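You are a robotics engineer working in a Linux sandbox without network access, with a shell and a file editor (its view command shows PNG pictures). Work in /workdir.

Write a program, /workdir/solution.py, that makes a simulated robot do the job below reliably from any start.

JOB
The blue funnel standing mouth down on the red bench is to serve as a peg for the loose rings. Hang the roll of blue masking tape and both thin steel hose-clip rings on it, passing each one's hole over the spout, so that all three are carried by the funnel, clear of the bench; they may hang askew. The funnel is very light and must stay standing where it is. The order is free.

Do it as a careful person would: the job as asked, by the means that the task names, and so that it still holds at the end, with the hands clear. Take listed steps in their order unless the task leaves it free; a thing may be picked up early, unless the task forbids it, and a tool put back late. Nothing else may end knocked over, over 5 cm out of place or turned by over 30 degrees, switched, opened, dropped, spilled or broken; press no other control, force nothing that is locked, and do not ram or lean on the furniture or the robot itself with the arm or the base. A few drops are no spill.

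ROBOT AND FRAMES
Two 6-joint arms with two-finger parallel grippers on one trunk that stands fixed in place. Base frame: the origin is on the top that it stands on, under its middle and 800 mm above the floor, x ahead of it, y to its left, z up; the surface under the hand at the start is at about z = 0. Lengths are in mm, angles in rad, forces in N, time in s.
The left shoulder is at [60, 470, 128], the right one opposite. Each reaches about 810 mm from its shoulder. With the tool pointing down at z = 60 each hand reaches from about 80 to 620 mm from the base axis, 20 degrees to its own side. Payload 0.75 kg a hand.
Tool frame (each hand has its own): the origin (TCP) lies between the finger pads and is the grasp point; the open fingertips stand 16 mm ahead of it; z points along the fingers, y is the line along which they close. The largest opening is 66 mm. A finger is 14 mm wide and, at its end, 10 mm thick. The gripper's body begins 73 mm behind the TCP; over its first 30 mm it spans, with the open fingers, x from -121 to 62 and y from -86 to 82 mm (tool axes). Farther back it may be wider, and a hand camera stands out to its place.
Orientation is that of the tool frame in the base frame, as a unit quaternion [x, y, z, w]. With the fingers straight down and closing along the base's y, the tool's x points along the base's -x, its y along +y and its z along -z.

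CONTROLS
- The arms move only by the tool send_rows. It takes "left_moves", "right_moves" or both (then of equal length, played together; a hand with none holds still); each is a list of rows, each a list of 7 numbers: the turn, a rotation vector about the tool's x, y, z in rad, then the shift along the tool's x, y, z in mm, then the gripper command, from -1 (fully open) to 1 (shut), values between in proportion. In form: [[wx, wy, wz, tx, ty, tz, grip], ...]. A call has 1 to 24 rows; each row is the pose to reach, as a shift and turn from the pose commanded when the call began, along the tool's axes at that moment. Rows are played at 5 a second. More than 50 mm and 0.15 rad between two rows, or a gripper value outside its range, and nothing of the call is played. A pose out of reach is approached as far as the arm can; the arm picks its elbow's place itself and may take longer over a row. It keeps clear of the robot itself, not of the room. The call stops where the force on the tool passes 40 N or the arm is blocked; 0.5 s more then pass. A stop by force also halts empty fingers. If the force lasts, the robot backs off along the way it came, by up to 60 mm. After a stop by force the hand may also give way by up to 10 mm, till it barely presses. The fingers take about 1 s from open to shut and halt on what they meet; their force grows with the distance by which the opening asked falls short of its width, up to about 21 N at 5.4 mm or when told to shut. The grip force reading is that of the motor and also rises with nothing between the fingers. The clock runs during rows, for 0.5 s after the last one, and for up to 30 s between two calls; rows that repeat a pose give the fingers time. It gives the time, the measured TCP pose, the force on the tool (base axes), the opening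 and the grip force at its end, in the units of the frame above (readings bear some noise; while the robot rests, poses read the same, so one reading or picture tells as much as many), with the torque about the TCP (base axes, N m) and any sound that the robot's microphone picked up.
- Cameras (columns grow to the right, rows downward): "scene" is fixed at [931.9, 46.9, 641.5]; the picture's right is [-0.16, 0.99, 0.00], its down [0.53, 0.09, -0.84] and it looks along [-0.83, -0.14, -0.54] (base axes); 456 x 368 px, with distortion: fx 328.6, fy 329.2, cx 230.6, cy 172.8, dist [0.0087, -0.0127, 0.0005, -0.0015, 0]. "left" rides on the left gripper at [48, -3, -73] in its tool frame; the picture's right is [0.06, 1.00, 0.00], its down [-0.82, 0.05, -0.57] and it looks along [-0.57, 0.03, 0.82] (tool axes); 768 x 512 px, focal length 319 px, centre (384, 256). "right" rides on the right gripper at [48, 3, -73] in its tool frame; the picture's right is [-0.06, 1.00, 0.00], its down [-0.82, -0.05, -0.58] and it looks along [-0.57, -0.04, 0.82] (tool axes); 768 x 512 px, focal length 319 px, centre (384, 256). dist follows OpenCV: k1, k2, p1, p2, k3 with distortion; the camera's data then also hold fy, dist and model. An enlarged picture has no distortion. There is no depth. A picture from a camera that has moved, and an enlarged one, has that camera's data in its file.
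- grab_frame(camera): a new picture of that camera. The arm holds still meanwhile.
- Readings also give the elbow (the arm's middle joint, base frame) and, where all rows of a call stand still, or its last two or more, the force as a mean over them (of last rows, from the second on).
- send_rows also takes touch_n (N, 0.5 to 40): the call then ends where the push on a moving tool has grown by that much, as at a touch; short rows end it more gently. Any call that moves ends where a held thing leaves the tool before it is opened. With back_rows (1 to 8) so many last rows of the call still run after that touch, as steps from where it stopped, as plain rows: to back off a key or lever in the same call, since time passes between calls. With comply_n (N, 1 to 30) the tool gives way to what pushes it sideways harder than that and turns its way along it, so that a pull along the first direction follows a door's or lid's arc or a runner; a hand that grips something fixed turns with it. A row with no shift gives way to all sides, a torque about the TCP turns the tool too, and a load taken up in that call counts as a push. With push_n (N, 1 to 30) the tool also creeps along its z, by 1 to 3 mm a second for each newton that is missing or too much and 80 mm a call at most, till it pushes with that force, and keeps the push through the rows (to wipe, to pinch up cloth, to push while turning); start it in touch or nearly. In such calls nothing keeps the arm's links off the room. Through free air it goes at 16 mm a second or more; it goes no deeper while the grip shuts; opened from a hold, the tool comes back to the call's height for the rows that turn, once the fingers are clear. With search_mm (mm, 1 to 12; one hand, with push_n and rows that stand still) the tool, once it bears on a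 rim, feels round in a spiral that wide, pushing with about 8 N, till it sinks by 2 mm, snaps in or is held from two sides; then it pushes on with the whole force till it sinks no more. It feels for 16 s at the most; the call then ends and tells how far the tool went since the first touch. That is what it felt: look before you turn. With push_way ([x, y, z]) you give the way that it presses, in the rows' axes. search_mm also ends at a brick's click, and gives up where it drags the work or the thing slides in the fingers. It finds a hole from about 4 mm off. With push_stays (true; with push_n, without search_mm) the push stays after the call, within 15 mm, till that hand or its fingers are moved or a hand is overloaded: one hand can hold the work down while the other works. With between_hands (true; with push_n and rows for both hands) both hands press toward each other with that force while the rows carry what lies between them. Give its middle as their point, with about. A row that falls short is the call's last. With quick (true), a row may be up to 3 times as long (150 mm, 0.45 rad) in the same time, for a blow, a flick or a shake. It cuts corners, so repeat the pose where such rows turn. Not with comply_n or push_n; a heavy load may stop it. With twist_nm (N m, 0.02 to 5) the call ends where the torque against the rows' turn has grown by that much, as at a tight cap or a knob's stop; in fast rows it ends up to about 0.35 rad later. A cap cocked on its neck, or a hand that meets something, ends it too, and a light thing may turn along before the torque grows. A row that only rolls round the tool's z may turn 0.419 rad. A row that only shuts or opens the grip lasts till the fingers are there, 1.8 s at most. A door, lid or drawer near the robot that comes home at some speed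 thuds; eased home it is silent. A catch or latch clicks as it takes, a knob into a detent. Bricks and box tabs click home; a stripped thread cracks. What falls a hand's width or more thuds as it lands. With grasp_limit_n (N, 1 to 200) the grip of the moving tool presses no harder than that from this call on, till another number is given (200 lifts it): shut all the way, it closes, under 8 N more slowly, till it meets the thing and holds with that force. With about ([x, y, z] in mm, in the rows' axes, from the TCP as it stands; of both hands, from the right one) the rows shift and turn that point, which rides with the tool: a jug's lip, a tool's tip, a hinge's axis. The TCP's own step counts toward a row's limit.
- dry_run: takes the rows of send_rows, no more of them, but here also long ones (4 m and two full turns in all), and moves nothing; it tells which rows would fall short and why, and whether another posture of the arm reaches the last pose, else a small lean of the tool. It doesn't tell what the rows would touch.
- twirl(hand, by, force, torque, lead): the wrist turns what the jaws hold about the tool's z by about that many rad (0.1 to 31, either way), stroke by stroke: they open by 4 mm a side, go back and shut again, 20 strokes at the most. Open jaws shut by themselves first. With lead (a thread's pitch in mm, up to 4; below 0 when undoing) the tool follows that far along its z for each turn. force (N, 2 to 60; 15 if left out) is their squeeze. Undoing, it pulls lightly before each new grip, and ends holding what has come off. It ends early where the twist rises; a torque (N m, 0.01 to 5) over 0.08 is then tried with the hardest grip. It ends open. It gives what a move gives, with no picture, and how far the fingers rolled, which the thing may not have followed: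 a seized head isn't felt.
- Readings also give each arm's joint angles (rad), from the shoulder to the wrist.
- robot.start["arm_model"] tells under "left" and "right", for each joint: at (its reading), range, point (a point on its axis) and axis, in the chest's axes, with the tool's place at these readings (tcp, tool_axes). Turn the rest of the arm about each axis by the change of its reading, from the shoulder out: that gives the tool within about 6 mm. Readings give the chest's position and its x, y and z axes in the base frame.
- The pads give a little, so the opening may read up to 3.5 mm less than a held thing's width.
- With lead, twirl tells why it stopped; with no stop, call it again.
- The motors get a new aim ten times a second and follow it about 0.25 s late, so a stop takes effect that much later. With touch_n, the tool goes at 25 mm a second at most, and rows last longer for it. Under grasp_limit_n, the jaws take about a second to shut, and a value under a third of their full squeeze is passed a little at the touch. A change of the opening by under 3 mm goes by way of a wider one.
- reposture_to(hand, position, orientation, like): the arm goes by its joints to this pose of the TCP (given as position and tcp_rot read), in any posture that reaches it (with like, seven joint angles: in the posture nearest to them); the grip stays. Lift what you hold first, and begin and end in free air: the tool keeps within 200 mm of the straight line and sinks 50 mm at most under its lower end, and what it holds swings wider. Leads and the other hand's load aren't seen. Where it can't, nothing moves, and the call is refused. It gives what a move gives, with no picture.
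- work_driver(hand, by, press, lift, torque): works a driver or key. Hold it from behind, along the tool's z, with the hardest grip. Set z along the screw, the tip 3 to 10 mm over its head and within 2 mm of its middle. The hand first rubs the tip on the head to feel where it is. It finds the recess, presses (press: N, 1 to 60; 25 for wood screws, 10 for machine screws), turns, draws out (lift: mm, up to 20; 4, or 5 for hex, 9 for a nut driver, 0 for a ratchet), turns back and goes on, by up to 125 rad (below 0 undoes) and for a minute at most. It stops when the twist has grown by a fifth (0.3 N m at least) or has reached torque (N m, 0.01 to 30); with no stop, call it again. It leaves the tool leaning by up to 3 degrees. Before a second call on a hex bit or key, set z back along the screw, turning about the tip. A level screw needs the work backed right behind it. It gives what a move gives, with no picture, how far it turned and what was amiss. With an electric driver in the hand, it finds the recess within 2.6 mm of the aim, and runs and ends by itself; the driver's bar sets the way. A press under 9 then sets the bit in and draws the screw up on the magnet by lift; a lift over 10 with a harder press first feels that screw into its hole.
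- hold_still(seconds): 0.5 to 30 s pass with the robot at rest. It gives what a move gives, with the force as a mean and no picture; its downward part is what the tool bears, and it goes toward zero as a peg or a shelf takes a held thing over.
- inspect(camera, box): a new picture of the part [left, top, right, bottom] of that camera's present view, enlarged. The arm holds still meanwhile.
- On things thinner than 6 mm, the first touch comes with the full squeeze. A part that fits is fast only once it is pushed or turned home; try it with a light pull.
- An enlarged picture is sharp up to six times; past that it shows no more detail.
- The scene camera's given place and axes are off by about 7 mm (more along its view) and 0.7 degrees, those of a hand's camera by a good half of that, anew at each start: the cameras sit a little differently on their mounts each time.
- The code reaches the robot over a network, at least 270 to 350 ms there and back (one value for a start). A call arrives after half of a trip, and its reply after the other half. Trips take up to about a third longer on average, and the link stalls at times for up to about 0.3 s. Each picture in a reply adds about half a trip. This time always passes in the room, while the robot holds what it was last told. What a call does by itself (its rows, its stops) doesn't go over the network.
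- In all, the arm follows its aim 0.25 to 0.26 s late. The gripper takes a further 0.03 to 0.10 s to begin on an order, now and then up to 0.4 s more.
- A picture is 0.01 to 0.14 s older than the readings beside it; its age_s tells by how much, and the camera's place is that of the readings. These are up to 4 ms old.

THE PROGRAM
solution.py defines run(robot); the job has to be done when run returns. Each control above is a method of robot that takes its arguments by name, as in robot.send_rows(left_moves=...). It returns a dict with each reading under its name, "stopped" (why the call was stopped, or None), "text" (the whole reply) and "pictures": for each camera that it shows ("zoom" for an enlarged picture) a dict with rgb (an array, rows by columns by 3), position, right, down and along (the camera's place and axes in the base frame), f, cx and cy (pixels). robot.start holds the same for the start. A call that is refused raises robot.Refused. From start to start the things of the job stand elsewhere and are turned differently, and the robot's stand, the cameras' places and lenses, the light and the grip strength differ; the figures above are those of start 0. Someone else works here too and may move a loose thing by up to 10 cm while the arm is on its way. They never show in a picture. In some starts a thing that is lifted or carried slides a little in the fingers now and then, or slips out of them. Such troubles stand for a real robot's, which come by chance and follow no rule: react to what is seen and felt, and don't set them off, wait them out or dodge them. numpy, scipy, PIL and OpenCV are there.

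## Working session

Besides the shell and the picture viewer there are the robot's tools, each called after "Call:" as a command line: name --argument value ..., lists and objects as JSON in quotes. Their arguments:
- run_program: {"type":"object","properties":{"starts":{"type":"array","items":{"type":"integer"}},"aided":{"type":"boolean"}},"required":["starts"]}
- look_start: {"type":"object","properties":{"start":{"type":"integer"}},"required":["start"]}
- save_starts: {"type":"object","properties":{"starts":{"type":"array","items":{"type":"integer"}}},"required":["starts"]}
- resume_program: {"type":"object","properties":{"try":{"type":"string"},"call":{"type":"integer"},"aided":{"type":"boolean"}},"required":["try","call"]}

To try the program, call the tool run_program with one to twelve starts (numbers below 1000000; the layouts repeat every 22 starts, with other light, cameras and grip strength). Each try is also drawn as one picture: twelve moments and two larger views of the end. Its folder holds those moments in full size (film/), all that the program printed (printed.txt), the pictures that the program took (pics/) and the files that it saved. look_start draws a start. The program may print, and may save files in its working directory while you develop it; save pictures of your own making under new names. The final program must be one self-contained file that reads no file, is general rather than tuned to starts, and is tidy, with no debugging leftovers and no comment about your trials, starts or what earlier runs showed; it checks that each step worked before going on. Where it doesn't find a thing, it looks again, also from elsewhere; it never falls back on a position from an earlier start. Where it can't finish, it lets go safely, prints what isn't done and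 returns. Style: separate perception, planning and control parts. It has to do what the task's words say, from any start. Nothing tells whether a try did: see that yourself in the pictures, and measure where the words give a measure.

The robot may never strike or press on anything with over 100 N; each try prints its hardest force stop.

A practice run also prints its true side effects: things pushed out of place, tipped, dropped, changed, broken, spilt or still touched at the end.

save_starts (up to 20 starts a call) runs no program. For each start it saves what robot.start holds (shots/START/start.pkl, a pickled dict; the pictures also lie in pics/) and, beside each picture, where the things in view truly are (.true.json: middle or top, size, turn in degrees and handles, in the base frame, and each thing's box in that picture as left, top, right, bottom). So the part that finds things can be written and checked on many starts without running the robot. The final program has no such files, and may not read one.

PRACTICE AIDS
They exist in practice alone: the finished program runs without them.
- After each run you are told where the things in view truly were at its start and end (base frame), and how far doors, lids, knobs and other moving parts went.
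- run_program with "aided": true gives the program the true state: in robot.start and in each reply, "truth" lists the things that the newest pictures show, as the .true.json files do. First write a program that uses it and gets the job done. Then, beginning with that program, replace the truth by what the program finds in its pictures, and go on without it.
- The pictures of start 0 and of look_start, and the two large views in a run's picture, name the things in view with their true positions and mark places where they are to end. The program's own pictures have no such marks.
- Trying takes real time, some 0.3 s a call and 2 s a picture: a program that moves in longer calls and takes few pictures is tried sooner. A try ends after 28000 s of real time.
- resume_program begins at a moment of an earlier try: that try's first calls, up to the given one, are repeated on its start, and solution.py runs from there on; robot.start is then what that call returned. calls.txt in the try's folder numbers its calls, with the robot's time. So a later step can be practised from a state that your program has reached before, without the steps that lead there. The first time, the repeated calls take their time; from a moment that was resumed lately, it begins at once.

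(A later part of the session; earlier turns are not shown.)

Call:
run_program --starts '[110,111,112,113,114,115,116,117,118,119,120]'

```text
start 110: the program ran to its end; ended at 356 s after 137 calls; force stops 0; side effects: none; picture: runs/050_start110/film.png
truly, at the start (base frame, mm): masking tape middle [270.0, 250.0, 13.0], turned -90.0 degrees; funnel middle [221.0, 102.0, 63.0], turned -78.0 degrees; hose clip middle [139.0, -53.0, 6.0], turned -114.0 degrees; hose clip middle [66.0, 296.0, 6.0], turned 86.0 degrees; C-clamp screw middle [278.0, -477.0, 13.0], turned to 0.0 degrees (shut 0.0, open 16920.0); tin of brake grease middle [515.0, -430.0, 15.0], turned -80.0 degrees; pink shop rag middle [404.0, -605.0, 14.0]; caliper guide pin middle [435.0, -329.0, 7.0], turned -99.0 degrees; measuring jug middle [605.0, -525.0, 73.0], turned -20.0 degrees; C-clamp foot middle [274.0, -371.0, 13.0], slid to 0.0 (shut 0.0, open 118.0); blue C-clamp middle [307.0, -318.0, 13.0], turned -88.0 degrees; lid middle [650.0, -385.0, 216.0], turned -82.0 degrees; spray button middle [441.0, 523.0, 214.0], slid to -0.0 (shut 0.0, open 3.0); black worn brake pad middle [195.0, -480.0, 5.0], turned -97.0 degrees; brake fluid bottle middle [650.0, -385.0, 112.0], turned -82.0 degrees; old dirty brake caliper right sleeve middle [285.0, 379.0, 35.0], slid to 0.0 (shut 0.0, open 58.0)
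truly, at the end (base frame, mm): masking tape middle [221.0, 112.0, 45.0], turned -105.0 degrees; funnel middle [227.0, 103.0, 63.0], turned -77.0 degrees; hose clip middle [229.0, 124.0, 74.0], turned 155.0 degrees; hose clip middle [232.0, 118.0, 65.0], turned 118.0 degrees; C-clamp screw middle [278.0, -477.0, 13.0], turned to 0.0 degrees (shut 0.0, open 16920.0); tin of brake grease middle [515.0, -430.0, 15.0], turned -80.0 degrees; pink shop rag middle [404.0, -605.0, 14.0]; caliper guide pin middle [435.0, -329.0, 7.0], turned -99.0 degrees; measuring jug middle [605.0, -525.0, 73.0], turned -20.0 degrees; C-clamp foot middle [274.0, -371.0, 13.0], slid to 0.0 (shut 0.0, open 118.0); blue C-clamp middle [307.0, -318.0, 13.0], turned -88.0 degrees; lid middle [650.0, -385.0, 216.0], turned -82.0 degrees; old dirty brake caliper right sleeve middle [285.0, 379.0, 35.0], slid to 0.0 (shut 0.0, open 58.0); old dirty brake caliper piston middle [263.0, 429.0, 37.0], slid to 8.4 (shut 0.0, open 16.0); old dirty brake caliper middle [264.0, 429.0, 36.0], turned -94.0 degrees; black worn brake pad middle [195.0, -480.0, 5.0], turned -97.0 degrees
truly, parts that move: C-clamp screw turns from 0 (shut) to 16920 (open) degrees: 0 at the start, 0 to 0 on the way, 0 at the end; C-clamp foot slides from 0 (shut) to 118 (open) mm: 0 at the start, 0 to 0 on the way, 0 at the end; spray button slides from 0 (shut) to 3 (open) mm: -0 at the start, -0 to -0 on the way, -0 at the end; old dirty brake caliper right sleeve slides from 0 (shut) to 58 (open) mm: 0 at the start, 0 to 0 on the way, 0 at the end; old dirty brake caliper piston slides from 0 (shut) to 16 (open) mm: 8.4 at the start, 8.4 to 8.4 on the way, 8.4 at the end; old dirty brake caliper bleed screw turns from 0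 (shut) to 90 (open) degrees: 0 at the start, 0 to 0 on the way, 0 at the end; old dirty brake caliper left sleeve slides from 0 (shut) to 58 (open) mm: 0 at the start, 0 to 0 on the way, 0 at the end; vernier slider slides from 0 (shut) to 150 (open) mm: 30 at the start, 30 to 30 on the way, 30 at the end
Trying again: the hose clip is not where it was.
Done: roll of tape, 1 of 1 seen hanging on the funnel.
Done: hose clip, 2 of 2 seen hanging on the funnel.

start 111: the program ran to its end; ended at 479 s after 194 calls; force stops 0; side effects: none; picture: runs/050_start111/film.png
truly, at the start (base frame, mm): masking tape middle [270.0, 450.0, 13.0], turned -90.0 degrees; funnel middle [196.0, 281.0, 63.0], turned -179.0 degrees; hose clip middle [2.0, 228.0, 6.0], turned -76.0 degrees; hose clip middle [169.0, 420.0, 6.0], turned 39.0 degrees; pink shop rag middle [404.0, -405.0, 14.0]; wire brush middle [305.0, -515.0, 20.0], turned -86.0 degrees; parts scale tare button middle [489.0, -555.0, 19.0], slid to -0.0 (shut 0.0, open 2.0); grease brush middle [410.0, -610.0, 5.0], turned -82.0 degrees; parts scale middle [575.0, -500.0, 9.0], turned -90.0 degrees; vernier gauge middle [207.0, -501.0, 3.0], turned -87.0 degrees; vernier slider middle [213.0, -455.0, 4.0], slid to 30.0 (shut 0.0, open 150.0); measuring jug middle [605.0, -325.0, 73.0], turned -20.0 degrees; C-clamp screw middle [278.0, -277.0, 13.0], turned to 0.0 degrees (shut 0.0, open 16920.0); old dirty brake caliper bleed screw middle [333.0, 602.0, 39.0], turned to 0.0 degrees (shut 0.0, open 90.0); red charger clamp middle [643.0, 552.0, 235.0], turned 25.0 degrees; clean new outer brake pad middle [442.0, 607.0, 41.0], turned -110.0 degrees
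truly, at the end (base frame, mm): masking tape middle [206.0, 281.0, 47.0], turned 171.0 degrees; funnel middle [201.0, 282.0, 63.0], turned -179.0 degrees; hose clip middle [205.0, 288.0, 65.0], turned -124.0 degrees; hose clip middle [212.0, 273.0, 73.0], turned 16.0 degrees; pink shop rag middle [404.0, -405.0, 14.0]; wire brush middle [305.0, -515.0, 20.0], turned -86.0 degrees; parts scale tare button middle [489.0, -555.0, 19.0], slid to -0.0 (shut 0.0, open 2.0); grease brush middle [410.0, -610.0, 5.0], turned -82.0 degrees; parts scale middle [575.0, -500.0, 9.0], turned -90.0 degrees; vernier gauge middle [207.0, -501.0, 3.0], turned -87.0 degrees; vernier slider middle [213.0, -455.0, 4.0], slid to 30.0 (shut 0.0, open 150.0); measuring jug middle [605.0, -325.0, 73.0], turned -20.0 degrees; C-clamp screw middle [278.0, -277.0, 13.0], turned to 0.0 degrees (shut 0.0, open 16920.0); tin of brake grease middle [515.0, -230.0, 15.0], turned -80.0 degrees; black charger clamp middle [497.0, 446.0, 12.0], turned 56.0 degrees; red clamp lead middle [489.0, 384.0, -9.0]
truly, parts that move: parts scale tare button slides from 0 (shut) to 2 (open) mm: -0 at the start, -0 to -0 on the way, -0 at the end; vernier slider slides from 0 (shut) to 150 (open) mm: 30 at the start, 30 to 30 on the way, 30 at the end; C-clamp screw turns from 0 (shut) to 16920 (open) degrees: 0 at the start, 0 to 0 on the way, 0 at the end; old dirty brake caliper bleed screw turns from 0 (shut) to 90 (open) degrees: 0 at the start, 0 to 0 on the way, 0 at the end; old dirty brake caliper piston slides from 0 (shut) to 16 (open) mm: 8.4 at the start, 8.4 to 8.4 on the way, 8.4 at the end; old rusty brake caliper bleed screw turns from 0 (shut) to 90 (open) degrees: 0 at the start, 0 to 0 on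 the way, 0 at the end; old rusty brake caliper left sleeve slides from 0 (shut) to 58 (open) mm: 0 at the start, 0 to 0 on the way, 0 at the end; old rusty brake caliper piston slides from 0 (shut) to 16 (open) mm: 8.4 at the start, 8.4 to 8.4 on the way, 8.4 at the end
Trying again: the fingers do not get round the hose clip.
Trying again: the hose clip is held only by its edge.
Done: roll of tape, 1 of 1 seen hanging on the funnel.
Done: hose clip, 2 of 2 seen hanging on the funnel.

start 112: the program ran to its end; ended at 375 s after 137 calls; force stops 0; side effects: none; picture: runs/050_start112/film.png
truly, at the start (base frame, mm): masking tape middle [256.0, 247.0, 13.0], turned -71.0 degrees; funnel middle [200.0, 63.0, 63.0], turned -179.0 degrees; hose clip middle [137.0, -63.0, 6.0], turned 93.0 degrees; hose clip middle [41.0, 168.0, 6.0], turned 38.0 degrees; C-clamp screw middle [278.0, -477.0, 13.0], turned to 0.0 degrees (shut 0.0, open 16920.0); tin of brake grease middle [515.0, -430.0, 15.0], turned -80.0 degrees; pink shop rag middle [404.0, -605.0, 14.0]; caliper guide pin middle [435.0, -329.0, 7.0], turned -99.0 degrees; C-clamp foot middle [274.0, -371.0, 13.0], slid to 0.0 (shut 0.0, open 118.0); measuring jug middle [605.0, -525.0, 73.0], turned -20.0 degrees; blue C-clamp middle [307.0, -318.0, 13.0], turned -88.0 degrees; lid middle [650.0, -385.0, 216.0], turned -82.0 degrees; black worn brake pad middle [195.0, -480.0, 5.0], turned -97.0 degrees; brake fluid bottle middle [650.0, -385.0, 112.0], turned -82.0 degrees; old dirty brake caliper right sleeve middle [285.0, 379.0, 35.0], slid to 0.0 (shut 0.0, open 58.0); old dirty brake caliper bleed screw middle [333.0, 402.0, 39.0], turned to 0.0 degrees (shut 0.0, open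 90.0)
truly, at the end (base frame, mm): masking tape middle [213.0, 67.0, 46.0], turned -66.0 degrees; funnel middle [200.0, 63.0, 63.0], turned -179.0 degrees; hose clip middle [214.0, 72.0, 65.0], turned 172.0 degrees; hose clip middle [217.0, 56.0, 75.0], turned 47.0 degrees; old dirty brake caliper right sleeve middle [285.0, 379.0, 35.0], slid to 0.0 (shut 0.0, open 58.0); old dirty brake caliper piston middle [263.0, 429.0, 37.0], slid to 8.4 (shut 0.0, open 16.0); old dirty brake caliper middle [264.0, 429.0, 36.0], turned -94.0 degrees; clean new outer brake pad middle [442.0, 407.0, 41.0], turned -110.0 degrees; C-clamp foot middle [274.0, -371.0, 13.0], slid to 0.0 (shut 0.0, open 118.0); clean new inner brake pad middle [486.0, 391.0, 41.0], turned -110.0 degrees; blue C-clamp middle [307.0, -318.0, 13.0], turned -88.0 degrees; C-clamp screw middle [278.0, -477.0, 13.0], turned to 0.0 degrees (shut 0.0, open 16920.0); grey-brown brake caliper middle [504.0, 384.0, 36.0], turned -110.0 degrees; red clamp lever middle [640.0, 351.0, 208.0], turned to 5.7 degrees (shut 0.0, open 24.0); caliper guide pin middle [435.0, -329.0, 7.0], turned -99.0 degrees; rusty worn brake pad middle [200.0, -305.0, 5.0], turned -82.0 degrees
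truly, parts that move: C-clamp screw turns from 0 (shut) to 16920 (open) degrees: 0 at the start, 0 to 0 on the way, 0 at the end; C-clamp foot slides from 0 (shut) to 118 (open) mm: 0 at the start, 0 to 0 on the way, 0 at the end; old dirty brake caliper right sleeve slides from 0 (shut) to 58 (open) mm: 0 at the start, 0 to 0 on the way, 0 at the end; old dirty brake caliper bleed screw turns from 0 (shut) to 90 (open) degrees: 0 at the start, 0 to 0 on the way, 0 at the end; old dirty brake caliper piston slides from 0 (shut) to 16 (open) mm: 8.4 at the start, 8.4 to 8.4 on the way, 8.4 at the end; old dirty brake caliper left sleeve slides from 0 (shut) to 58 (open) mm: 0 at the start, 0 to 0 on the way, 0 at the end; old rusty brake caliper piston slides from 0 (shut) to 16 (open) mm: 8.4 at the start, 8.4 to 8.4 on the way, 8.4 at the end; old rusty brake caliper left sleeve slides from 0 (shut) to 58 (open) mm: 0 at the start, 0 to 0 on the way, 0 at the end
Done: roll of tape, 1 of 1 seen hanging on the funnel.
Done: hose clip, 2 of 2 seen hanging on the funnel.

start 113: the program ran to its end; ended at 372 s after 140 calls; force stops 0; side effects: none; picture: runs/050_start113/film.png
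truly, at the start (base frame, mm): masking tape middle [246.0, 480.0, 13.0], turned -179.0 degrees; funnel middle [136.0, 241.0, 63.0], turned 178.0 degrees; hose clip middle [-4.0, 174.0, 6.0], turned -87.0 degrees; hose clip middle [89.0, 345.0, 6.0], turned -16.0 degrees; pink shop rag middle [404.0, -405.0, 14.0]; wire brush middle [305.0, -515.0, 20.0], turned -86.0 degrees; parts scale tare button middle [489.0, -555.0, 19.0], slid to -0.0 (shut 0.0, open 2.0); grease brush middle [410.0, -610.0, 5.0], turned -82.0 degrees; parts scale middle [575.0, -500.0, 9.0], turned -90.0 degrees; vernier gauge middle [207.0, -501.0, 3.0], turned -87.0 degrees; vernier slider middle [213.0, -455.0, 4.0], slid to 30.0 (shut 0.0, open 150.0); measuring jug middle [605.0, -325.0, 73.0], turned -20.0 degrees; C-clamp screw middle [278.0, -277.0, 13.0], turned to 0.0 degrees (shut 0.0, open 16920.0); tin of brake grease middle [515.0, -230.0, 15.0], turned -80.0 degrees; black worn brake pad middle [195.0, -280.0, 5.0], turned -97.0 degrees; C-clamp foot middle [274.0, -171.0, 13.0], slid to 0.0 (shut 0.0, open 118.0)
truly, at the end (base frame, mm): masking tape middle [148.0, 240.0, 46.0], turned 66.0 degrees; funnel middle [139.0, 241.0, 63.0], turned 178.0 degrees; hose clip middle [152.0, 250.0, 66.0], turned 176.0 degrees; hose clip middle [144.0, 234.0, 74.0], turned -27.0 degrees; pink shop rag middle [404.0, -405.0, 14.0]; wire brush middle [305.0, -515.0, 20.0], turned -86.0 degrees; parts scale tare button middle [489.0, -555.0, 19.0], slid to -0.0 (shut 0.0, open 2.0); grease brush middle [410.0, -610.0, 5.0], turned -82.0 degrees; parts scale middle [575.0, -500.0, 9.0], turned -90.0 degrees; vernier gauge middle [207.0, -501.0, 3.0], turned -87.0 degrees; vernier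 slider middle [213.0, -455.0, 4.0], slid to 30.0 (shut 0.0, open 150.0); measuring jug middle [605.0, -325.0, 73.0], turned -20.0 degrees; C-clamp screw middle [278.0, -277.0, 13.0], turned to 0.0 degrees (shut 0.0, open 16920.0); tin of brake grease middle [515.0, -230.0, 15.0], turned -80.0 degrees; black charger clamp middle [497.0, 446.0, 12.0], turned 56.0 degrees; black worn brake pad middle [195.0, -280.0, 5.0], turned -97.0 degrees
truly, parts that move: parts scale tare button slides from 0 (shut) to 2 (open) mm: -0 at the start, -0 to -0 on the way, -0 at the end; vernier slider slides from 0 (shut) to 150 (open) mm: 30 at the start, 30 to 30 on the way, 30 at the end; C-clamp screw turns from 0 (shut) to 16920 (open) degrees: 0 at the start, 0 to 0 on the way, 0 at the end; C-clamp foot slides from 0 (shut) to 118 (open) mm: 0 at the start, 0 to 0 on the way, 0 at the end; old dirty brake caliper right sleeve slides from 0 (shut) to 58 (open) mm: 0 at the start, 0 to 0 on the way, 0 at the end; old dirty brake caliper bleed screw turns from 0 (shut) to 90 (open) degrees: 0 at the start, 0 to 0 on the way, 0 at the end; old dirty brake caliper piston slides from 0 (shut) to 16 (open) mm: 8.4 at the start, 8.4 to 8.4 on the way, 8.4 at the end; old rusty brake caliper bleed screw turns from 0 (shut) to 90 (open) degrees: 0 at the start, 0 to 0 on the way, 0 at the end
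Done: roll of tape, 1 of 1 seen hanging on the funnel.
Done: hose clip, 2 of 2 seen hanging on the funnel.

start 114: the program ran to its end; ended at 384 s after 147 calls; force stops 0; side effects: none; picture: runs/050_start114/film.png
truly, at the start (base frame, mm): masking tape middle [241.0, 275.0, 13.0], turned -1.0 degrees; funnel middle [226.0, 85.0, 63.0], turned 15.0 degrees; hose clip middle [124.0, -68.0, 6.0], turned -133.0 degrees; hose clip middle [73.0, 254.0, 6.0], turned 54.0 degrees; C-clamp screw middle [278.0, -477.0, 13.0], turned to 0.0 degrees (shut 0.0, open 16920.0); tin of brake grease middle [515.0, -430.0, 15.0], turned -80.0 degrees; pink shop rag middle [404.0, -605.0, 14.0]; caliper guide pin middle [435.0, -329.0, 7.0], turned -99.0 degrees; measuring jug middle [605.0, -525.0, 73.0], turned -20.0 degrees; C-clamp foot middle [274.0, -371.0, 13.0], slid to 0.0 (shut 0.0, open 118.0); blue C-clamp middle [307.0, -318.0, 13.0], turned -88.0 degrees; black worn brake pad middle [195.0, -480.0, 5.0], turned -97.0 degrees; brake fluid bottle middle [650.0, -385.0, 112.0], turned -82.0 degrees; rusty worn brake pad middle [200.0, -305.0, 5.0], turned -82.0 degrees; steel parts dish middle [530.0, -240.0, 21.0], turned -90.0 degrees; caliper guide pin middle [410.0, -199.0, 7.0], turned -84.0 degrees
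truly, at the end (base frame, mm): masking tape middle [210.0, 80.0, 46.0], turned -74.0 degrees; funnel middle [225.0, 84.0, 63.0], turned 16.0 degrees; hose clip middle [216.0, 90.0, 75.0], turned -178.0 degrees; hose clip middle [219.0, 74.0, 65.0], turned 33.0 degrees; brake cleaner can middle [441.0, 523.0, 103.0], turned -160.0 degrees; old dirty brake caliper piston middle [263.0, 429.0, 37.0], slid to 8.4 (shut 0.0, open 16.0); old dirty brake caliper middle [264.0, 429.0, 36.0], turned -94.0 degrees; clean new outer brake pad middle [442.0, 407.0, 41.0], turned -110.0 degrees; C-clamp foot middle [274.0, -371.0, 13.0], slid to 0.0 (shut 0.0, open 118.0); blue C-clamp middle [307.0, -318.0, 13.0], turned -88.0 degrees; clean new inner brake pad middle [486.0, 391.0, 41.0], turned -110.0 degrees; C-clamp screw middle [278.0, -477.0, 13.0], turned to 0.0 degrees (shut 0.0, open 16920.0); caliper guide pin middle [435.0, -329.0, 7.0], turned -99.0 degrees; grey-brown brake caliper middle [504.0, 384.0, 36.0], turned -110.0 degrees; red clamp lever middle [640.0, 351.0, 208.0], turned to 5.7 degrees (shut 0.0, open 24.0); rusty worn brake pad middle [200.0, -305.0, 5.0], turned -82.0 degrees
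truly, parts that move: C-clamp screw turns from 0 (shut) to 16920 (open) degrees: 0 at the start, 0 to 0 on the way, 0 at the end; C-clamp foot slides from 0 (shut) to 118 (open) mm: 0 at the start, 0 to 0 on the way, 0 at the end; old dirty brake caliper piston slides from 0 (shut) to 16 (open) mm: 8.4 at the start, 8.4 to 8.4 on the way, 8.4 at the end; old dirty brake caliper right sleeve slides from 0 (shut) to 58 (open) mm: 0 at the start, 0 to 0 on the way, 0 at the end; old dirty brake caliper bleed screw turns from 0 (shut) to 90 (open) degrees: 0 at the start, 0 to 0 on the way, 0 at the end; old dirty brake caliper left sleeve slides from 0 (shut) to 58 (open) mm: 0 at the start, 0 to 0 on the way, 0 at the end; vernier slider slides from 0 (shut) to 150 (open) mm: 30 at the start, 30 to 30 on the way, 30 at the end; old rusty brake caliper left sleeve slides from 0 (shut) to 58 (open) mm: 0 at the start, 0 to 0 on the way, 0 at the end
Trying again: the hose clip is not where it was.
Done: roll of tape, 1 of 1 seen hanging on the funnel.
Done: hose clip, 2 of 2 seen hanging on the funnel.

start 115: the program ran to its end; ended at 368 s after 136 calls; force stops 0; side effects: none; picture: runs/050_start115/film.png
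truly, at the start (base frame, mm): masking tape middle [270.0, 250.0, 13.0], turned -90.0 degrees; funnel middle [223.0, 82.0, 63.0], turned -30.0 degrees; hose clip middle [119.0, -126.0, 6.0], turned -137.0 degrees; hose clip middle [86.0, 186.0, 6.0], turned -95.0 degrees; C-clamp screw middle [278.0, -477.0, 13.0], turned to 0.0 degrees (shut 0.0, open 16920.0); tin of brake grease middle [515.0, -430.0, 15.0], turned -80.0 degrees; pink shop rag middle [404.0, -605.0, 14.0]; caliper guide pin middle [435.0, -329.0, 7.0], turned -99.0 degrees; C-clamp foot middle [274.0, -371.0, 13.0], slid to 0.0 (shut 0.0, open 118.0); measuring jug middle [605.0, -525.0, 73.0], turned -20.0 degrees; blue C-clamp middle [307.0, -318.0, 13.0], turned -88.0 degrees; lid middle [650.0, -385.0, 216.0], turned -82.0 degrees; black worn brake pad middle [195.0, -480.0, 5.0], turned -97.0 degrees; brake fluid bottle middle [650.0, -385.0, 112.0], turned -82.0 degrees; old dirty brake caliper right sleeve middle [285.0, 379.0, 35.0], slid to 0.0 (shut 0.0, open 58.0); old dirty brake caliper bleed screw middle [333.0, 402.0, 39.0], turned to 0.0 degrees (shut 0.0, open 90.0)
truly, at the end (base frame, mm): masking tape middle [215.0, 87.0, 46.0], turned -90.0 degrees; funnel middle [220.0, 79.0, 63.0], turned -30.0 degrees; hose clip middle [221.0, 85.0, 75.0], turned 103.0 degrees; hose clip middle [206.0, 92.0, 66.0], turned -133.0 degrees; brake cleaner can middle [441.0, 523.0, 103.0], turned -160.0 degrees; old dirty brake caliper middle [264.0, 429.0, 36.0], turned -94.0 degrees; clean new outer brake pad middle [442.0, 407.0, 41.0], turned -110.0 degrees; C-clamp foot middle [274.0, -371.0, 13.0], slid to 0.0 (shut 0.0, open 118.0); blue C-clamp middle [307.0, -318.0, 13.0],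 turned -88.0 degrees; C-clamp screw middle [278.0, -477.0, 13.0], turned to 0.0 degrees (shut 0.0, open 16920.0); clean new inner brake pad middle [486.0, 391.0, 41.0], turned -110.0 degrees; caliper guide pin middle [435.0, -329.0, 7.0], turned -99.0 degrees; red charger clamp middle [643.0, 352.0, 235.0], turned 25.0 degrees; grey-brown brake caliper middle [504.0, 384.0, 36.0], turned -110.0 degrees; grey-brown brake caliper right sleeve middle [511.0, 329.0, 35.0], slid to 0.0 (shut 0.0, open 58.0); red clamp lever middle [640.0, 351.0, 208.0], turned to 5.7 degrees (shut 0.0, open 24.0)
truly, parts that move: C-clamp screw turns from 0 (shut) to 16920 (open) degrees: 0 at the start, 0 to 0 on the way, 0 at the end; C-clamp foot slides from 0 (shut) to 118 (open) mm: 0 at the start, 0 to 0 on the way, 0 at the end; old dirty brake caliper right sleeve slides from 0 (shut) to 58 (open) mm: 0 at the start, 0 to 0 on the way, 0 at the end; old dirty brake caliper bleed screw turns from 0 (shut) to 90 (open) degrees: 0 at the start, 0 to 0 on the way, 0 at the end; old dirty brake caliper piston slides from 0 (shut) to 16 (open) mm: 8.4 at the start, 8.4 to 8.4 on the way, 8.4 at the end; old dirty brake caliper left sleeve slides from 0 (shut) to 58 (open) mm: 0 at the start, 0 to 0 on the way, 0 at the end; vernier slider slides from 0 (shut) to 150 (open) mm: 30 at the start, 30 to 30 on the way, 30 at the end; old rusty brake caliper left sleeve slides from 0 (shut) to 58 (open) mm: 0 at the start, 0 to 0 on the way, 0 at the end
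Done: roll of tape, 1 of 1 seen hanging on the funnel.
Done: hose clip, 2 of 2 seen hanging on the funnel.

start 116: the program ran to its end; ended at 294 s after 115 calls; force stops 0; side effects: none; picture: runs/050_start116/film.png
truly, at the start (base frame, mm): masking tape middle [271.0, 263.0, 13.0], turned 78.0 degrees; funnel middle [253.0, 106.0, 63.0], turned 8.0 degrees; hose clip middle [117.0, -7.0, 6.0], turned -136.0 degrees; hose clip middle [64.0, 177.0, 6.0], turned -74.0 degrees; spray button middle [441.0, 523.0, 214.0], slid to -0.0 (shut 0.0, open 3.0); C-clamp screw middle [278.0, -477.0, 13.0], turned to 0.0 degrees (shut 0.0, open 16920.0); tin of brake grease middle [515.0, -430.0, 15.0], turned -80.0 degrees; pink shop rag middle [404.0, -605.0, 14.0]; brake cleaner can middle [441.0, 523.0, 103.0], turned -160.0 degrees; caliper guide pin middle [435.0, -329.0, 7.0], turned -99.0 degrees; C-clamp foot middle [274.0, -371.0, 13.0], slid to 0.0 (shut 0.0, open 118.0); measuring jug middle [605.0, -525.0, 73.0], turned -20.0 degrees; blue C-clamp middle [307.0, -318.0, 13.0], turned -88.0 degrees; old dirty brake caliper bleed screw middle [333.0, 402.0, 39.0], turned to 0.0 degrees (shut 0.0, open 90.0); black worn brake pad middle [195.0, -480.0, 5.0], turned -97.0 degrees; clean new outer brake pad middle [442.0, 407.0, 41.0], turned -110.0 degrees
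truly, at the end (base frame, mm): masking tape middle [245.0, 107.0, 47.0], turned 85.0 degrees; funnel middle [251.0, 106.0, 63.0], turned 8.0 degrees; hose clip middle [240.0, 113.0, 74.0], turned -174.0 degrees; hose clip middle [244.0, 96.0, 66.0], turned -3.0 degrees; C-clamp screw middle [278.0, -477.0, 13.0], turned to 0.0 degrees (shut 0.0, open 16920.0); tin of brake grease middle [515.0, -430.0, 15.0], turned -80.0 degrees; pink shop rag middle [404.0, -605.0, 14.0]; caliper guide pin middle [435.0, -329.0, 7.0], turned -99.0 degrees; C-clamp foot middle [274.0, -371.0, 13.0], slid to 0.0 (shut 0.0, open 118.0); measuring jug middle [605.0, -525.0, 73.0], turned -20.0 degrees; blue C-clamp middle [307.0, -318.0, 13.0], turned -88.0 degrees; old dirty brake caliper bleed screw middle [333.0, 402.0, 39.0], turned to 0.0 degrees (shut 0.0, open 90.0); old dirty brake caliper piston middle [263.0, 429.0, 37.0], slid to 8.4 (shut 0.0, open 16.0); black worn brake pad middle [195.0, -480.0, 5.0], turned -97.0 degrees; old dirty brake caliper middle [264.0, 429.0, 36.0], turned -94.0 degrees; brake fluid bottle middle [650.0, -385.0, 112.0], turned -82.0 degrees
truly, parts that move: spray button slides from 0 (shut) to 3 (open) mm: -0 at the start, -0 to -0 on the way, -0 at the end; C-clamp screw turns from 0 (shut) to 16920 (open) degrees: 0 at the start, 0 to 0 on the way, 0 at the end; C-clamp foot slides from 0 (shut) to 118 (open) mm: 0 at the start, 0 to 0 on the way, 0 at the end; old dirty brake caliper bleed screw turns from 0 (shut) to 90 (open) degrees: 0 at the start, 0 to 0 on the way, 0 at the end; old dirty brake caliper piston slides from 0 (shut) to 16 (open) mm: 8.4 at the start, 8.4 to 8.4 on the way, 8.4 at the end; old dirty brake caliper right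 sleeve slides from 0 (shut) to 58 (open) mm: 0 at the start, 0 to 0 on the way, 0 at the end; old dirty brake caliper left sleeve slides from 0 (shut) to 58 (open) mm: 0 at the start, 0 to 0 on the way, 0 at the end; old rusty brake caliper piston slides from 0 (shut) to 16 (open) mm: 8.4 at the start, 8.4 to 8.4 on the way, 8.4 at the end
Done: roll of tape, 1 of 1 seen hanging on the funnel.
Done: hose clip, 2 of 2 seen hanging on the funnel.

start 117: the program ran to its end; ended at 389 s after 150 calls; force stops 0; side effects: none; picture: runs/050_start117/film.png
truly, at the start (base frame, mm): masking tape middle [280.0, 274.0, 13.0], turned 7.0 degrees; funnel middle [225.0, 56.0, 63.0], turned -24.0 degrees; hose clip middle [129.0, -65.0, 6.0], turned -93.0 degrees; hose clip middle [57.0, 262.0, 6.0], turned 56.0 degrees; C-clamp screw middle [278.0, -477.0, 13.0], turned to 0.0 degrees (shut 0.0, open 16920.0); tin of brake grease middle [515.0, -430.0, 15.0], turned -80.0 degrees; pink shop rag middle [404.0, -605.0, 14.0]; caliper guide pin middle [435.0, -329.0, 7.0], turned -99.0 degrees; C-clamp foot middle [274.0, -371.0, 13.0], slid to 0.0 (shut 0.0, open 118.0); measuring jug middle [605.0, -525.0, 73.0], turned -20.0 degrees; blue C-clamp middle [307.0, -318.0, 13.0], turned -88.0 degrees; lid middle [650.0, -385.0, 216.0], turned -82.0 degrees; black worn brake pad middle [195.0, -480.0, 5.0], turned -97.0 degrees; brake fluid bottle middle [650.0, -385.0, 112.0], turned -82.0 degrees; spray button middle [441.0, 523.0, 214.0], slid to -0.0 (shut 0.0, open 3.0); rusty worn brake pad middle [200.0, -305.0, 5.0], turned -82.0 degrees
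truly, at the end (base frame, mm): masking tape middle [214.0, 62.0, 46.0], turned -57.0 degrees; funnel middle [226.0, 57.0, 63.0], turned -24.0 degrees; hose clip middle [217.0, 51.0, 65.0], turned -8.0 degrees; hose clip middle [225.0, 52.0, 74.0], turned 39.0 degrees; old dirty brake caliper bleed screw middle [333.0, 402.0, 39.0], turned to 0.0 degrees (shut 0.0, open 90.0); brake cleaner can middle [441.0, 523.0, 103.0], turned -160.0 degrees; old dirty brake caliper middle [264.0, 429.0, 36.0], turned -94.0 degrees; clean new outer brake pad middle [442.0, 407.0, 41.0], turned -110.0 degrees; C-clamp foot middle [274.0, -371.0, 13.0], slid to 0.0 (shut 0.0, open 118.0); blue C-clamp middle [307.0, -318.0, 13.0], turned -88.0 degrees; clean new inner brake pad middle [486.0, 391.0, 41.0], turned -110.0 degrees; C-clamp screw middle [278.0, -477.0, 13.0], turned to 0.0 degrees (shut 0.0, open 16920.0); red charger clamp middle [643.0, 352.0, 235.0], turned 25.0 degrees; caliper guide pin middle [435.0, -329.0, 7.0], turned -99.0 degrees; grey-brown brake caliper middle [504.0, 384.0, 36.0], turned -110.0 degrees; grey-brown brake caliper right sleeve middle [511.0, 329.0, 35.0], slid to 0.0 (shut 0.0, open 58.0)
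truly, parts that move: C-clamp screw turns from 0 (shut) to 16920 (open) degrees: 0 at the start, 0 to 0 on the way, 0 at the end; C-clamp foot slides from 0 (shut) to 118 (open) mm: 0 at the start, 0 to 0 on the way, 0 at the end; spray button slides from 0 (shut) to 3 (open) mm: -0 at the start, -0 to -0 on the way, -0 at the end; old dirty brake caliper piston slides from 0 (shut) to 16 (open) mm: 8.4 at the start, 8.4 to 8.4 on the way, 8.4 at the end; old dirty brake caliper right sleeve slides from 0 (shut) to 58 (open) mm: 0 at the start, 0 to 0 on the way, 0 at the end; old dirty brake caliper bleed screw turns from 0 (shut) to 90 (open) degrees: 0 at the start, 0 to 0 on the way, 0 at the end; old dirty brake caliper left sleeve slides from 0 (shut) to 58 (open) mm: 0 at the start, 0 to 0 on the way, 0 at the end; vernier slider slides from 0 (shut) to 150 (open) mm: 30 at the start, 30 to 30 on the way, 30 at the end
Trying again: the hose clip is not where it was.
Done: roll of tape, 1 of 1 seen hanging on the funnel.
Done: hose clip, 2 of 2 seen hanging on the funnel.

start 118: the program ran to its end; ended at 425 s after 166 calls; force stops 0; side effects: none; picture: runs/050_start118/film.png
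truly, at the start (base frame, mm): masking tape middle [236.0, 262.0, 13.0], turned -175.0 degrees; funnel middle [201.0, 73.0, 63.0], turned -130.0 degrees; hose clip middle [139.0, -130.0, 6.0], turned -69.0 degrees; hose clip middle [100.0, 227.0, 6.0], turned -15.0 degrees; C-clamp screw middle [278.0, -477.0, 13.0], turned to 0.0 degrees (shut 0.0, open 16920.0); tin of brake grease middle [515.0, -430.0, 15.0], turned -80.0 degrees; pink shop rag middle [404.0, -605.0, 14.0]; caliper guide pin middle [435.0, -329.0, 7.0], turned -99.0 degrees; measuring jug middle [605.0, -525.0, 73.0], turned -20.0 degrees; blue C-clamp middle [307.0, -318.0, 13.0], turned -88.0 degrees; black worn brake pad middle [195.0, -480.0, 5.0], turned -97.0 degrees; brake fluid bottle middle [650.0, -385.0, 112.0], turned -82.0 degrees; spray button middle [441.0, 523.0, 214.0], slid to -0.0 (shut 0.0, open 3.0); old dirty brake caliper right sleeve middle [285.0, 379.0, 35.0], slid to 0.0 (shut 0.0, open 58.0); old dirty brake caliper bleed screw middle [333.0, 402.0, 39.0], turned to 0.0 degrees (shut 0.0, open 90.0); old dirty brake caliper piston middle [263.0, 429.0, 37.0], slid to 8.4 (shut 0.0, open 16.0)
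truly, at the end (base frame, mm): masking tape middle [203.0, 82.0, 47.0], turned -118.0 degrees; funnel middle [195.0, 71.0, 63.0], turned -130.0 degrees; hose clip middle [200.0, 88.0, 74.0], turned -173.0 degrees; hose clip middle [206.0, 70.0, 66.0], turned 17.0 degrees; spray button middle [441.0, 523.0, 214.0], slid to -0.0 (shut 0.0, open 3.0); brake cleaner can middle [441.0, 523.0, 103.0], turned -160.0 degrees; old dirty brake caliper piston middle [263.0, 429.0, 37.0], slid to 8.4 (shut 0.0, open 16.0); old dirty brake caliper middle [264.0, 429.0, 36.0], turned -94.0 degrees; clean new outer brake pad middle [442.0, 407.0, 41.0], turned -110.0 degrees; C-clamp foot middle [274.0, -371.0, 13.0], slid to 0.0 (shut 0.0, open 118.0); blue C-clamp middle [307.0, -318.0, 13.0], turned -88.0 degrees; clean new inner brake pad middle [486.0, 391.0, 41.0], turned -110.0 degrees; C-clamp screw middle [278.0, -477.0, 13.0], turned to 0.0 degrees (shut 0.0, open 16920.0); grey-brown brake caliper middle [504.0, 384.0, 36.0], turned -110.0 degrees; caliper guide pin middle [435.0, -329.0, 7.0], turned -99.0 degrees; rusty worn brake pad middle [200.0, -305.0, 5.0], turned -82.0 degrees
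truly, parts that move: C-clamp screw turns from 0 (shut) to 16920 (open) degrees: 0 at the start, 0 to 0 on the way, 0 at the end; spray button slides from 0 (shut) to 3 (open) mm: -0 at the start, -0 to -0 on the way, -0 at the end; old dirty brake caliper right sleeve slides from 0 (shut) to 58 (open) mm: 0 at the start, 0 to 0 on the way, 0 at the end; old dirty brake caliper bleed screw turns from 0 (shut) to 90 (open) degrees: 0 at the start, 0 to 0 on the way, 0 at the end; old dirty brake caliper piston slides from 0 (shut) to 16 (open) mm: 8.4 at the start, 8.4 to 8.4 on the way, 8.4 at the end; old dirty brake caliper left sleeve slides from 0 (shut) to 58 (open) mm: 0 at the start, 0 to 0 on the way, 0 at the end; vernier slider slides from 0 (shut) to 150 (open) mm: 30 at the start, 30 to 30 on the way, 30 at the end; C-clamp foot slides from 0 (shut) to 118 (open) mm: 0 at the start, 0 to 0 on the way, 0 at the end
Trying again: the roll of tape is not where it was.
Trying again: the hose clip is not where it was.
Done: roll of tape, 1 of 1 seen hanging on the funnel.
Done: hose clip, 2 of 2 seen hanging on the funnel.

start 119: the program ran to its end; ended at 692 s after 219 calls; force stops 0; side effects: none; picture: runs/050_start119/film.png
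truly, at the start (base frame, mm): masking tape middle [270.0, 450.0, 13.0], turned -90.0 degrees; funnel middle [178.0, 317.0, 63.0], turned -5.0 degrees; hose clip middle [59.0, 133.0, 6.0], turned -130.0 degrees; hose clip middle [48.0, 347.0, 6.0], turned -140.0 degrees; pink shop rag middle [404.0, -405.0, 14.0]; wire brush middle [305.0, -515.0, 20.0], turned -86.0 degrees; parts scale tare button middle [489.0, -555.0, 19.0], slid to -0.0 (shut 0.0, open 2.0); grease brush middle [410.0, -610.0, 5.0], turned -82.0 degrees; parts scale middle [575.0, -500.0, 9.0], turned -90.0 degrees; vernier gauge middle [207.0, -501.0, 3.0], turned -87.0 degrees; vernier slider middle [213.0, -455.0, 4.0], slid to 30.0 (shut 0.0, open 150.0); measuring jug middle [605.0, -325.0, 73.0], turned -20.0 degrees; C-clamp screw middle [278.0, -277.0, 13.0], turned to 0.0 degrees (shut 0.0, open 16920.0); old dirty brake caliper bleed screw middle [333.0, 602.0, 39.0], turned to 0.0 degrees (shut 0.0, open 90.0); tin of brake grease middle [515.0, -230.0, 15.0], turned -80.0 degrees; red charger clamp middle [643.0, 552.0, 235.0], turned 25.0 degrees
truly, at the end (base frame, mm): masking tape middle [171.0, 322.0, 45.0], turned -124.0 degrees; funnel middle [181.0, 321.0, 63.0], turned -4.0 degrees; hose clip middle [161.0, 319.0, 65.0], turned -79.0 degrees; pink shop rag middle [404.0, -405.0, 14.0]; C-clamp screw middle [278.0, -277.0, 13.0], turned to 0.0 degrees (shut 0.0, open 16920.0); wire brush middle [305.0, -515.0, 20.0], turned -86.0 degrees; vernier slider middle [213.0, -455.0, 4.0], slid to 30.0 (shut 0.0, open 150.0); vernier gauge middle [207.0, -501.0, 3.0], turned -87.0 degrees; black charger clamp middle [497.0, 446.0, 12.0], turned 56.0 degrees; black worn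 brake pad middle [195.0, -280.0, 5.0], turned -97.0 degrees; red clamp lead middle [489.0, 384.0, -9.0]; red charger clamp middle [643.0, 552.0, 235.0], turned 25.0 degrees; measuring jug middle [605.0, -325.0, 73.0], turned -20.0 degrees; clean new outer brake pad middle [442.0, 607.0, 41.0], turned -110.0 degrees; parts scale tare button middle [489.0, -555.0, 19.0], slid to -0.0 (shut 0.0, open 2.0); C-clamp foot middle [274.0, -171.0, 13.0], slid to 0.0 (shut 0.0, open 118.0)
truly, parts that move: parts scale tare button slides from 0 (shut) to 2 (open) mm: -0 at the start, -0 to -0 on the way, -0 at the end; vernier slider slides from 0 (shut) to 150 (open) mm: 30 at the start, 30 to 30 on the way, 30 at the end; C-clamp screw turns from 0 (shut) to 16920 (open) degrees: 0 at the start, 0 to 0 on the way, 0 at the end; old dirty brake caliper bleed screw turns from 0 (shut) to 90 (open) degrees: 0 at the start, 0 to 0 on the way, 0 at the end; old dirty brake caliper piston slides from 0 (shut) to 16 (open) mm: 8.4 at the start, 8.4 to 8.4 on the way, 8.4 at the end; old rusty brake caliper piston slides from 0 (shut) to 16 (open) mm: 8.4 at the start, 8.4 to 8.4 on the way, 8.4 at the end; old rusty brake caliper bleed screw turns from 0 (shut) to 90 (open) degrees: 0 at the start, 0 to 0 on the way, 0 at the end; old rusty brake caliper left sleeve slides from 0 (shut) to 58 (open) mm: 0 at the start, 0 to 0 on the way, 0 at the end
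Trying again: the hose clip is not where it was.
Done: roll of tape, 1 of 1 seen hanging on the funnel.
Not done: hose clip, 1 of 2 seen hanging on the funnel.

start 120: the program ran to its end; ended at 451 s after 191 calls; force stops 0; side effects: none; picture: runs/050_start120/film.png
truly, at the start (base frame, mm): masking tape middle [272.0, 426.0, 13.0], turned -164.0 degrees; funnel middle [235.0, 245.0, 63.0], turned 20.0 degrees; hose clip middle [20.0, 204.0, 6.0], turned 17.0 degrees; hose clip middle [154.0, 447.0, 6.0], turned -87.0 degrees; pink shop rag middle [404.0, -405.0, 14.0]; wire brush middle [305.0, -515.0, 20.0], turned -86.0 degrees; parts scale tare button middle [489.0, -555.0, 19.0], slid to -0.0 (shut 0.0, open 2.0); grease brush middle [410.0, -610.0, 5.0], turned -82.0 degrees; parts scale middle [575.0, -500.0, 9.0], turned -90.0 degrees; vernier gauge middle [207.0, -501.0, 3.0], turned -87.0 degrees; vernier slider middle [213.0, -455.0, 4.0], slid to 30.0 (shut 0.0, open 150.0); measuring jug middle [605.0, -325.0, 73.0], turned -20.0 degrees; C-clamp screw middle [278.0, -277.0, 13.0], turned to 0.0 degrees (shut 0.0, open 16920.0); tin of brake grease middle [515.0, -230.0, 15.0], turned -80.0 degrees; black worn brake pad middle [195.0, -280.0, 5.0], turned -97.0 degrees; old dirty brake caliper right sleeve middle [285.0, 579.0, 35.0], slid to 0.0 (shut 0.0, open 58.0)
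truly, at the end (base frame, mm): masking tape middle [228.0, 247.0, 46.0], turned 162.0 degrees; funnel middle [236.0, 247.0, 63.0], turned 20.0 degrees; hose clip middle [236.0, 239.0, 65.0], turned 64.0 degrees; hose clip middle [218.0, 242.0, 74.0], turned -75.0 degrees; pink shop rag middle [404.0, -405.0, 14.0]; wire brush middle [305.0, -515.0, 20.0], turned -86.0 degrees; parts scale tare button middle [489.0, -555.0, 19.0], slid to -0.0 (shut 0.0, open 2.0); grease brush middle [410.0, -610.0, 5.0], turned -82.0 degrees; parts scale middle [575.0, -500.0, 9.0], turned -90.0 degrees; vernier gauge middle [207.0, -501.0, 3.0], turned -87.0 degrees; vernier slider middle [213.0, -455.0, 4.0], slid to 30.0 (shut 0.0, open 150.0); measuring jug middle [605.0, -325.0, 73.0], turned -20.0 degrees; C-clamp screw middle [278.0, -277.0, 13.0], turned to 0.0 degrees (shut 0.0, open 16920.0); tin of brake grease middle [515.0, -230.0, 15.0], turned -80.0 degrees; black charger clamp middle [497.0, 446.0, 12.0], turned 56.0 degrees; black worn brake pad middle [195.0, -280.0, 5.0], turned -97.0 degrees
truly, parts that move: parts scale tare button slides from 0 (shut) to 2 (open) mm: -0 at the start, -0 to -0 on the way, -0 at the end; vernier slider slides from 0 (shut) to 150 (open) mm: 30 at the start, 30 to 30 on the way, 30 at the end; C-clamp screw turns from 0 (shut) to 16920 (open) degrees: 0 at the start, 0 to 0 on the way, 0 at the end; old dirty brake caliper right sleeve slides from 0 (shut) to 58 (open) mm: 0 at the start, 0 to 0 on the way, 0 at the end; old dirty brake caliper bleed screw turns from 0 (shut) to 90 (open) degrees: 0 at the start, 0 to 0 on the way, 0 at the end; old dirty brake caliper piston slides from 0 (shut) to 16 (open) mm: 8.4 at the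 start, 8.4 to 8.4 on the way, 8.4 at the end; old rusty brake caliper left sleeve slides from 0 (shut) to 58 (open) mm: 0 at the start, 0 to 0 on the way, 0 at the end; old rusty brake caliper piston slides from 0 (shut) to 16 (open) mm: 8.4 at the start, 8.4 to 8.4 on the way, 8.4 at the end
Trying again: stopped in row 8 (left hand): the held thing left the tool.
Trying again: the hose clip is held only by its edge.
Done: roll of tape, 1 of 1 seen hanging on the funnel.
Done: hose clip, 2 of 2 seen hanging on the funnel.
```

```bash
cd /workdir/runs/050_start119; ls; ls pics | wc -l; ls pics | grep png | tr '\n' ' ' | cut -c1-1800; echo; head -c 1500 calls.txt
```

```text
calls.txt
film
film.png
pics
printed.txt
solution.py
210
000_left.png 000_right.png 000_scene.png 002_left.png 005_left.png 008_left.png 011_left.png 014_left.png 017_left.png 020_left.png 021_zoom.png 025_left.png 026_zoom.png 030_zoom.png 032_zoom.png 037_left.png 040_left.png 043_left.png 046_left.png 049_left.png 052_left.png 054_left.png 057_left.png 060_left.png 064_left.png 065_zoom.png 068_left.png 070_left.png 073_left.png 077_right.png 079_right.png 082_right.png 084_right.png 087_right.png 089_right.png 090_zoom.png 093_right.png 095_right.png 096_zoom.png 097_zoom.png 099_zoom.png 100_zoom.png 102_right.png 103_zoom.png 106_right.png 108_right.png 110_right.png 115_left.png 116_zoom.png 120_zoom.png 123_zoom.png 125_zoom.png 127_zoom.png 130_zoom.png 134_left.png 137_zoom.png 144_zoom.png 152_zoom.png 155_left.png 156_zoom.png 160_zoom.png 162_zoom.png 164_zoom.png 166_zoom.png 170_zoom.png 173_left.png 176_zoom.png 181_zoom.png 187_zoom.png 188_left.png 191_left.png 193_left.png 195_left.png 198_left.png 200_left.png 202_left.png 204_left.png 207_left.png 209_left.png 210_zoom.png 212_left.png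 215_left.png 217_left.png 220_right.png 221_zoom.png 224_right.png 226_right.png 228_right.png 230_right.png 232_right.png 235_right.png 237_right.png 238_zoom.png 239_zoom.png 240_zoom.png 241_zoom.png 242_zoom.png 244_right.png 245_zoom.png 248_right.png 250_right.png 252_right.png 255_zoom.png 258_zoom.png 261_zoom.png 

1 3.0 s send_rows
2 3.4 s grab_frame
3 10.8 s send_rows
4 11.1 s grab_frame
5 17.0 s send_rows
6 17.3 s grab_frame
7 25.2 s send_rows
8 25.6 s grab_frame
9 32.3 s send_rows
10 32.6 s grab_frame
11 39.7 s send_rows
12 40.1 s grab_frame
13 49.4 s send_rows
14 49.8 s grab_frame
15 50.7 s inspect
16 54.2 s dry_run
17 57.9 s send_rows
18 58.3 s grab_frame
19 59.0 s inspect
20 62.2 s dry_run
21 63.9 s send_rows
22 64.3 s inspect
23 69.0 s send_rows
24 69.3 s inspect
25 73.2 s send_rows
26 75.5 s send_rows
27 75.8 s grab_frame
28 83.9 s send_rows
29 84.3 s grab_frame
30 90.2 s send_rows
31 90.5 s grab_frame
32 98.1 s send_rows
33 98.5 s grab_frame
34 103.9 s send_rows
35 104.2 s grab_frame
36 111.5 s send_rows
37 111.8 s grab_frame
38 117.3 s send_rows
39 117.6 s grab_frame
40 124.1 s send_rows
41 124.4 s grab_frame
42 130.9 s send_rows
43 131.3 s grab_frame
44 139.0 s send_rows
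45 139.3 s grab_frame
46 144.0 s inspect
47 151.5 s send_rows
48 151.9 s grab_frame
49 159.2 s send_rows
50 159.5 s grab_frame
51 167.6 s send_rows
52 167.9 s grab_frame
53 176.3 s send_rows
54 179.2 s send_rows
55 179.5 s grab_frame
56 186.6 s send_rows
57 186.9 s grab_frame
58 193.1 s send_rows
59 193.4 s grab_frame
60 198.3 s send_rows
61 198.7 s grab_frame
62 206.2 s send_rows
63 206.6 s grab_frame
64 213.3 s send_rows
65 213.6 s grab_frame
66 216.8 s inspect
67 220.8 s send_rows
68 221.2 s grab_frame
69 227.6 s send_rows
70 228.0 s grab_frame
71 231.5 s inspect
72 233.7 s inspect
73 235.8 s inspect
74 2
```

View /workdir/runs/050_start119/film.png

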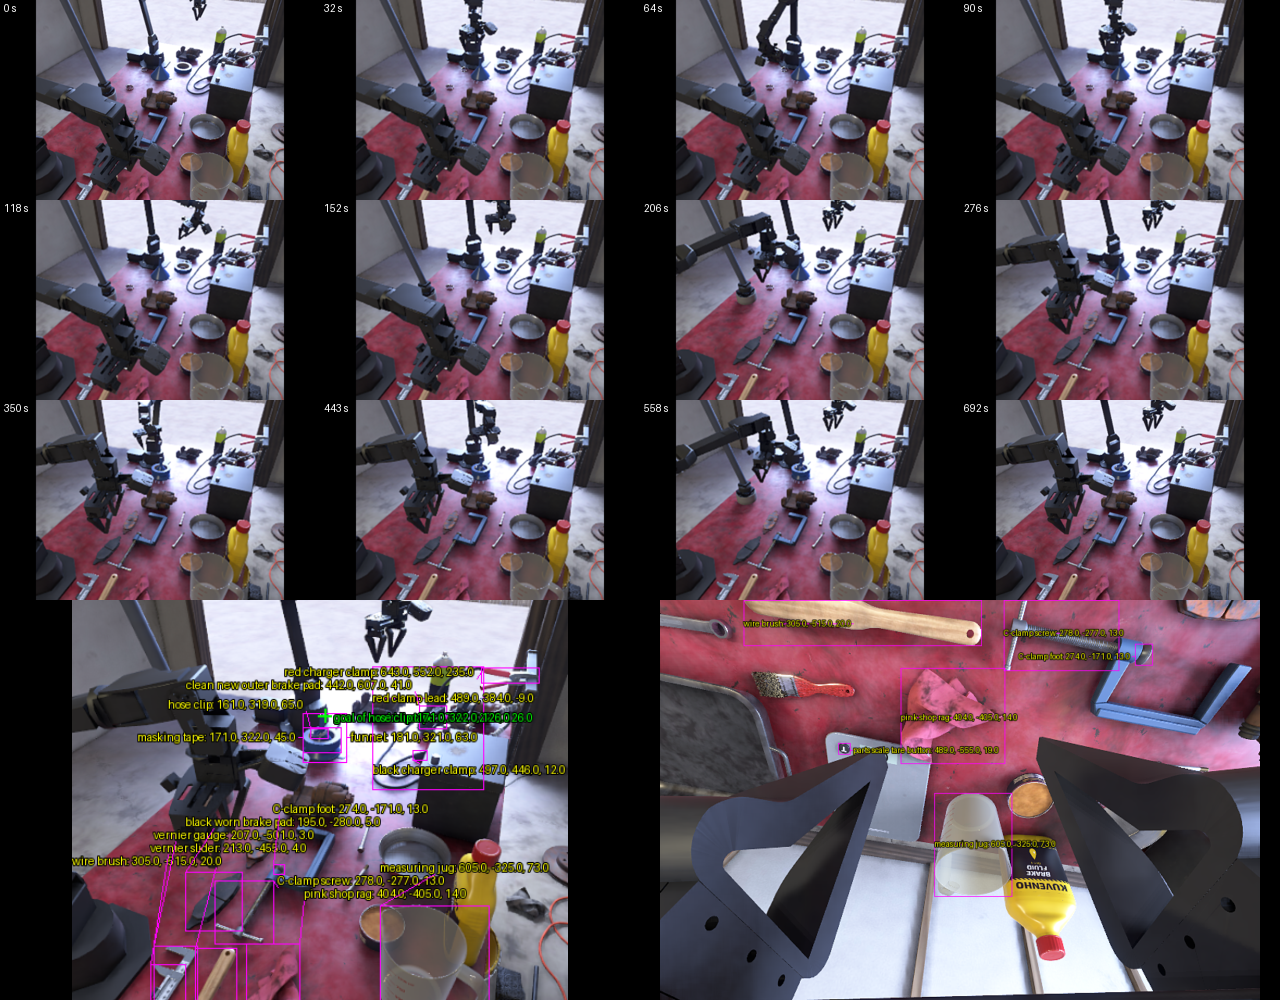

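```bash
cd /workdir/runs/050_start119/pics; cat > /tmp/mont.py <<'EOF'
import sys, cv2, numpy as np, glob
cols=int(sys.argv[1]); ims=[]
for n in sys.argv[2:]:
    f=glob.glob('%03d_*.png'%int(n))[0]; im=cv2.resize(cv2.imread(f),(600,400)); cv2.putText(im,f,(5,20),0,0.7,(0,255,255),2); ims.append(im)
while len(ims)%cols: ims.append(np.zeros_like(ims[0]))
cv2.imwrite('/workdir/m0.png',np.vstack([np.hstack(ims[i:i+cols]) for i in range(0,len(ims),cols)]))
EOF
cp /tmp/mont.py /workdir/dev/picmont.py; python3 /tmp/mont.py 3 8 25 26 30 32 37 46 49 52
```

```text
(no output)
```

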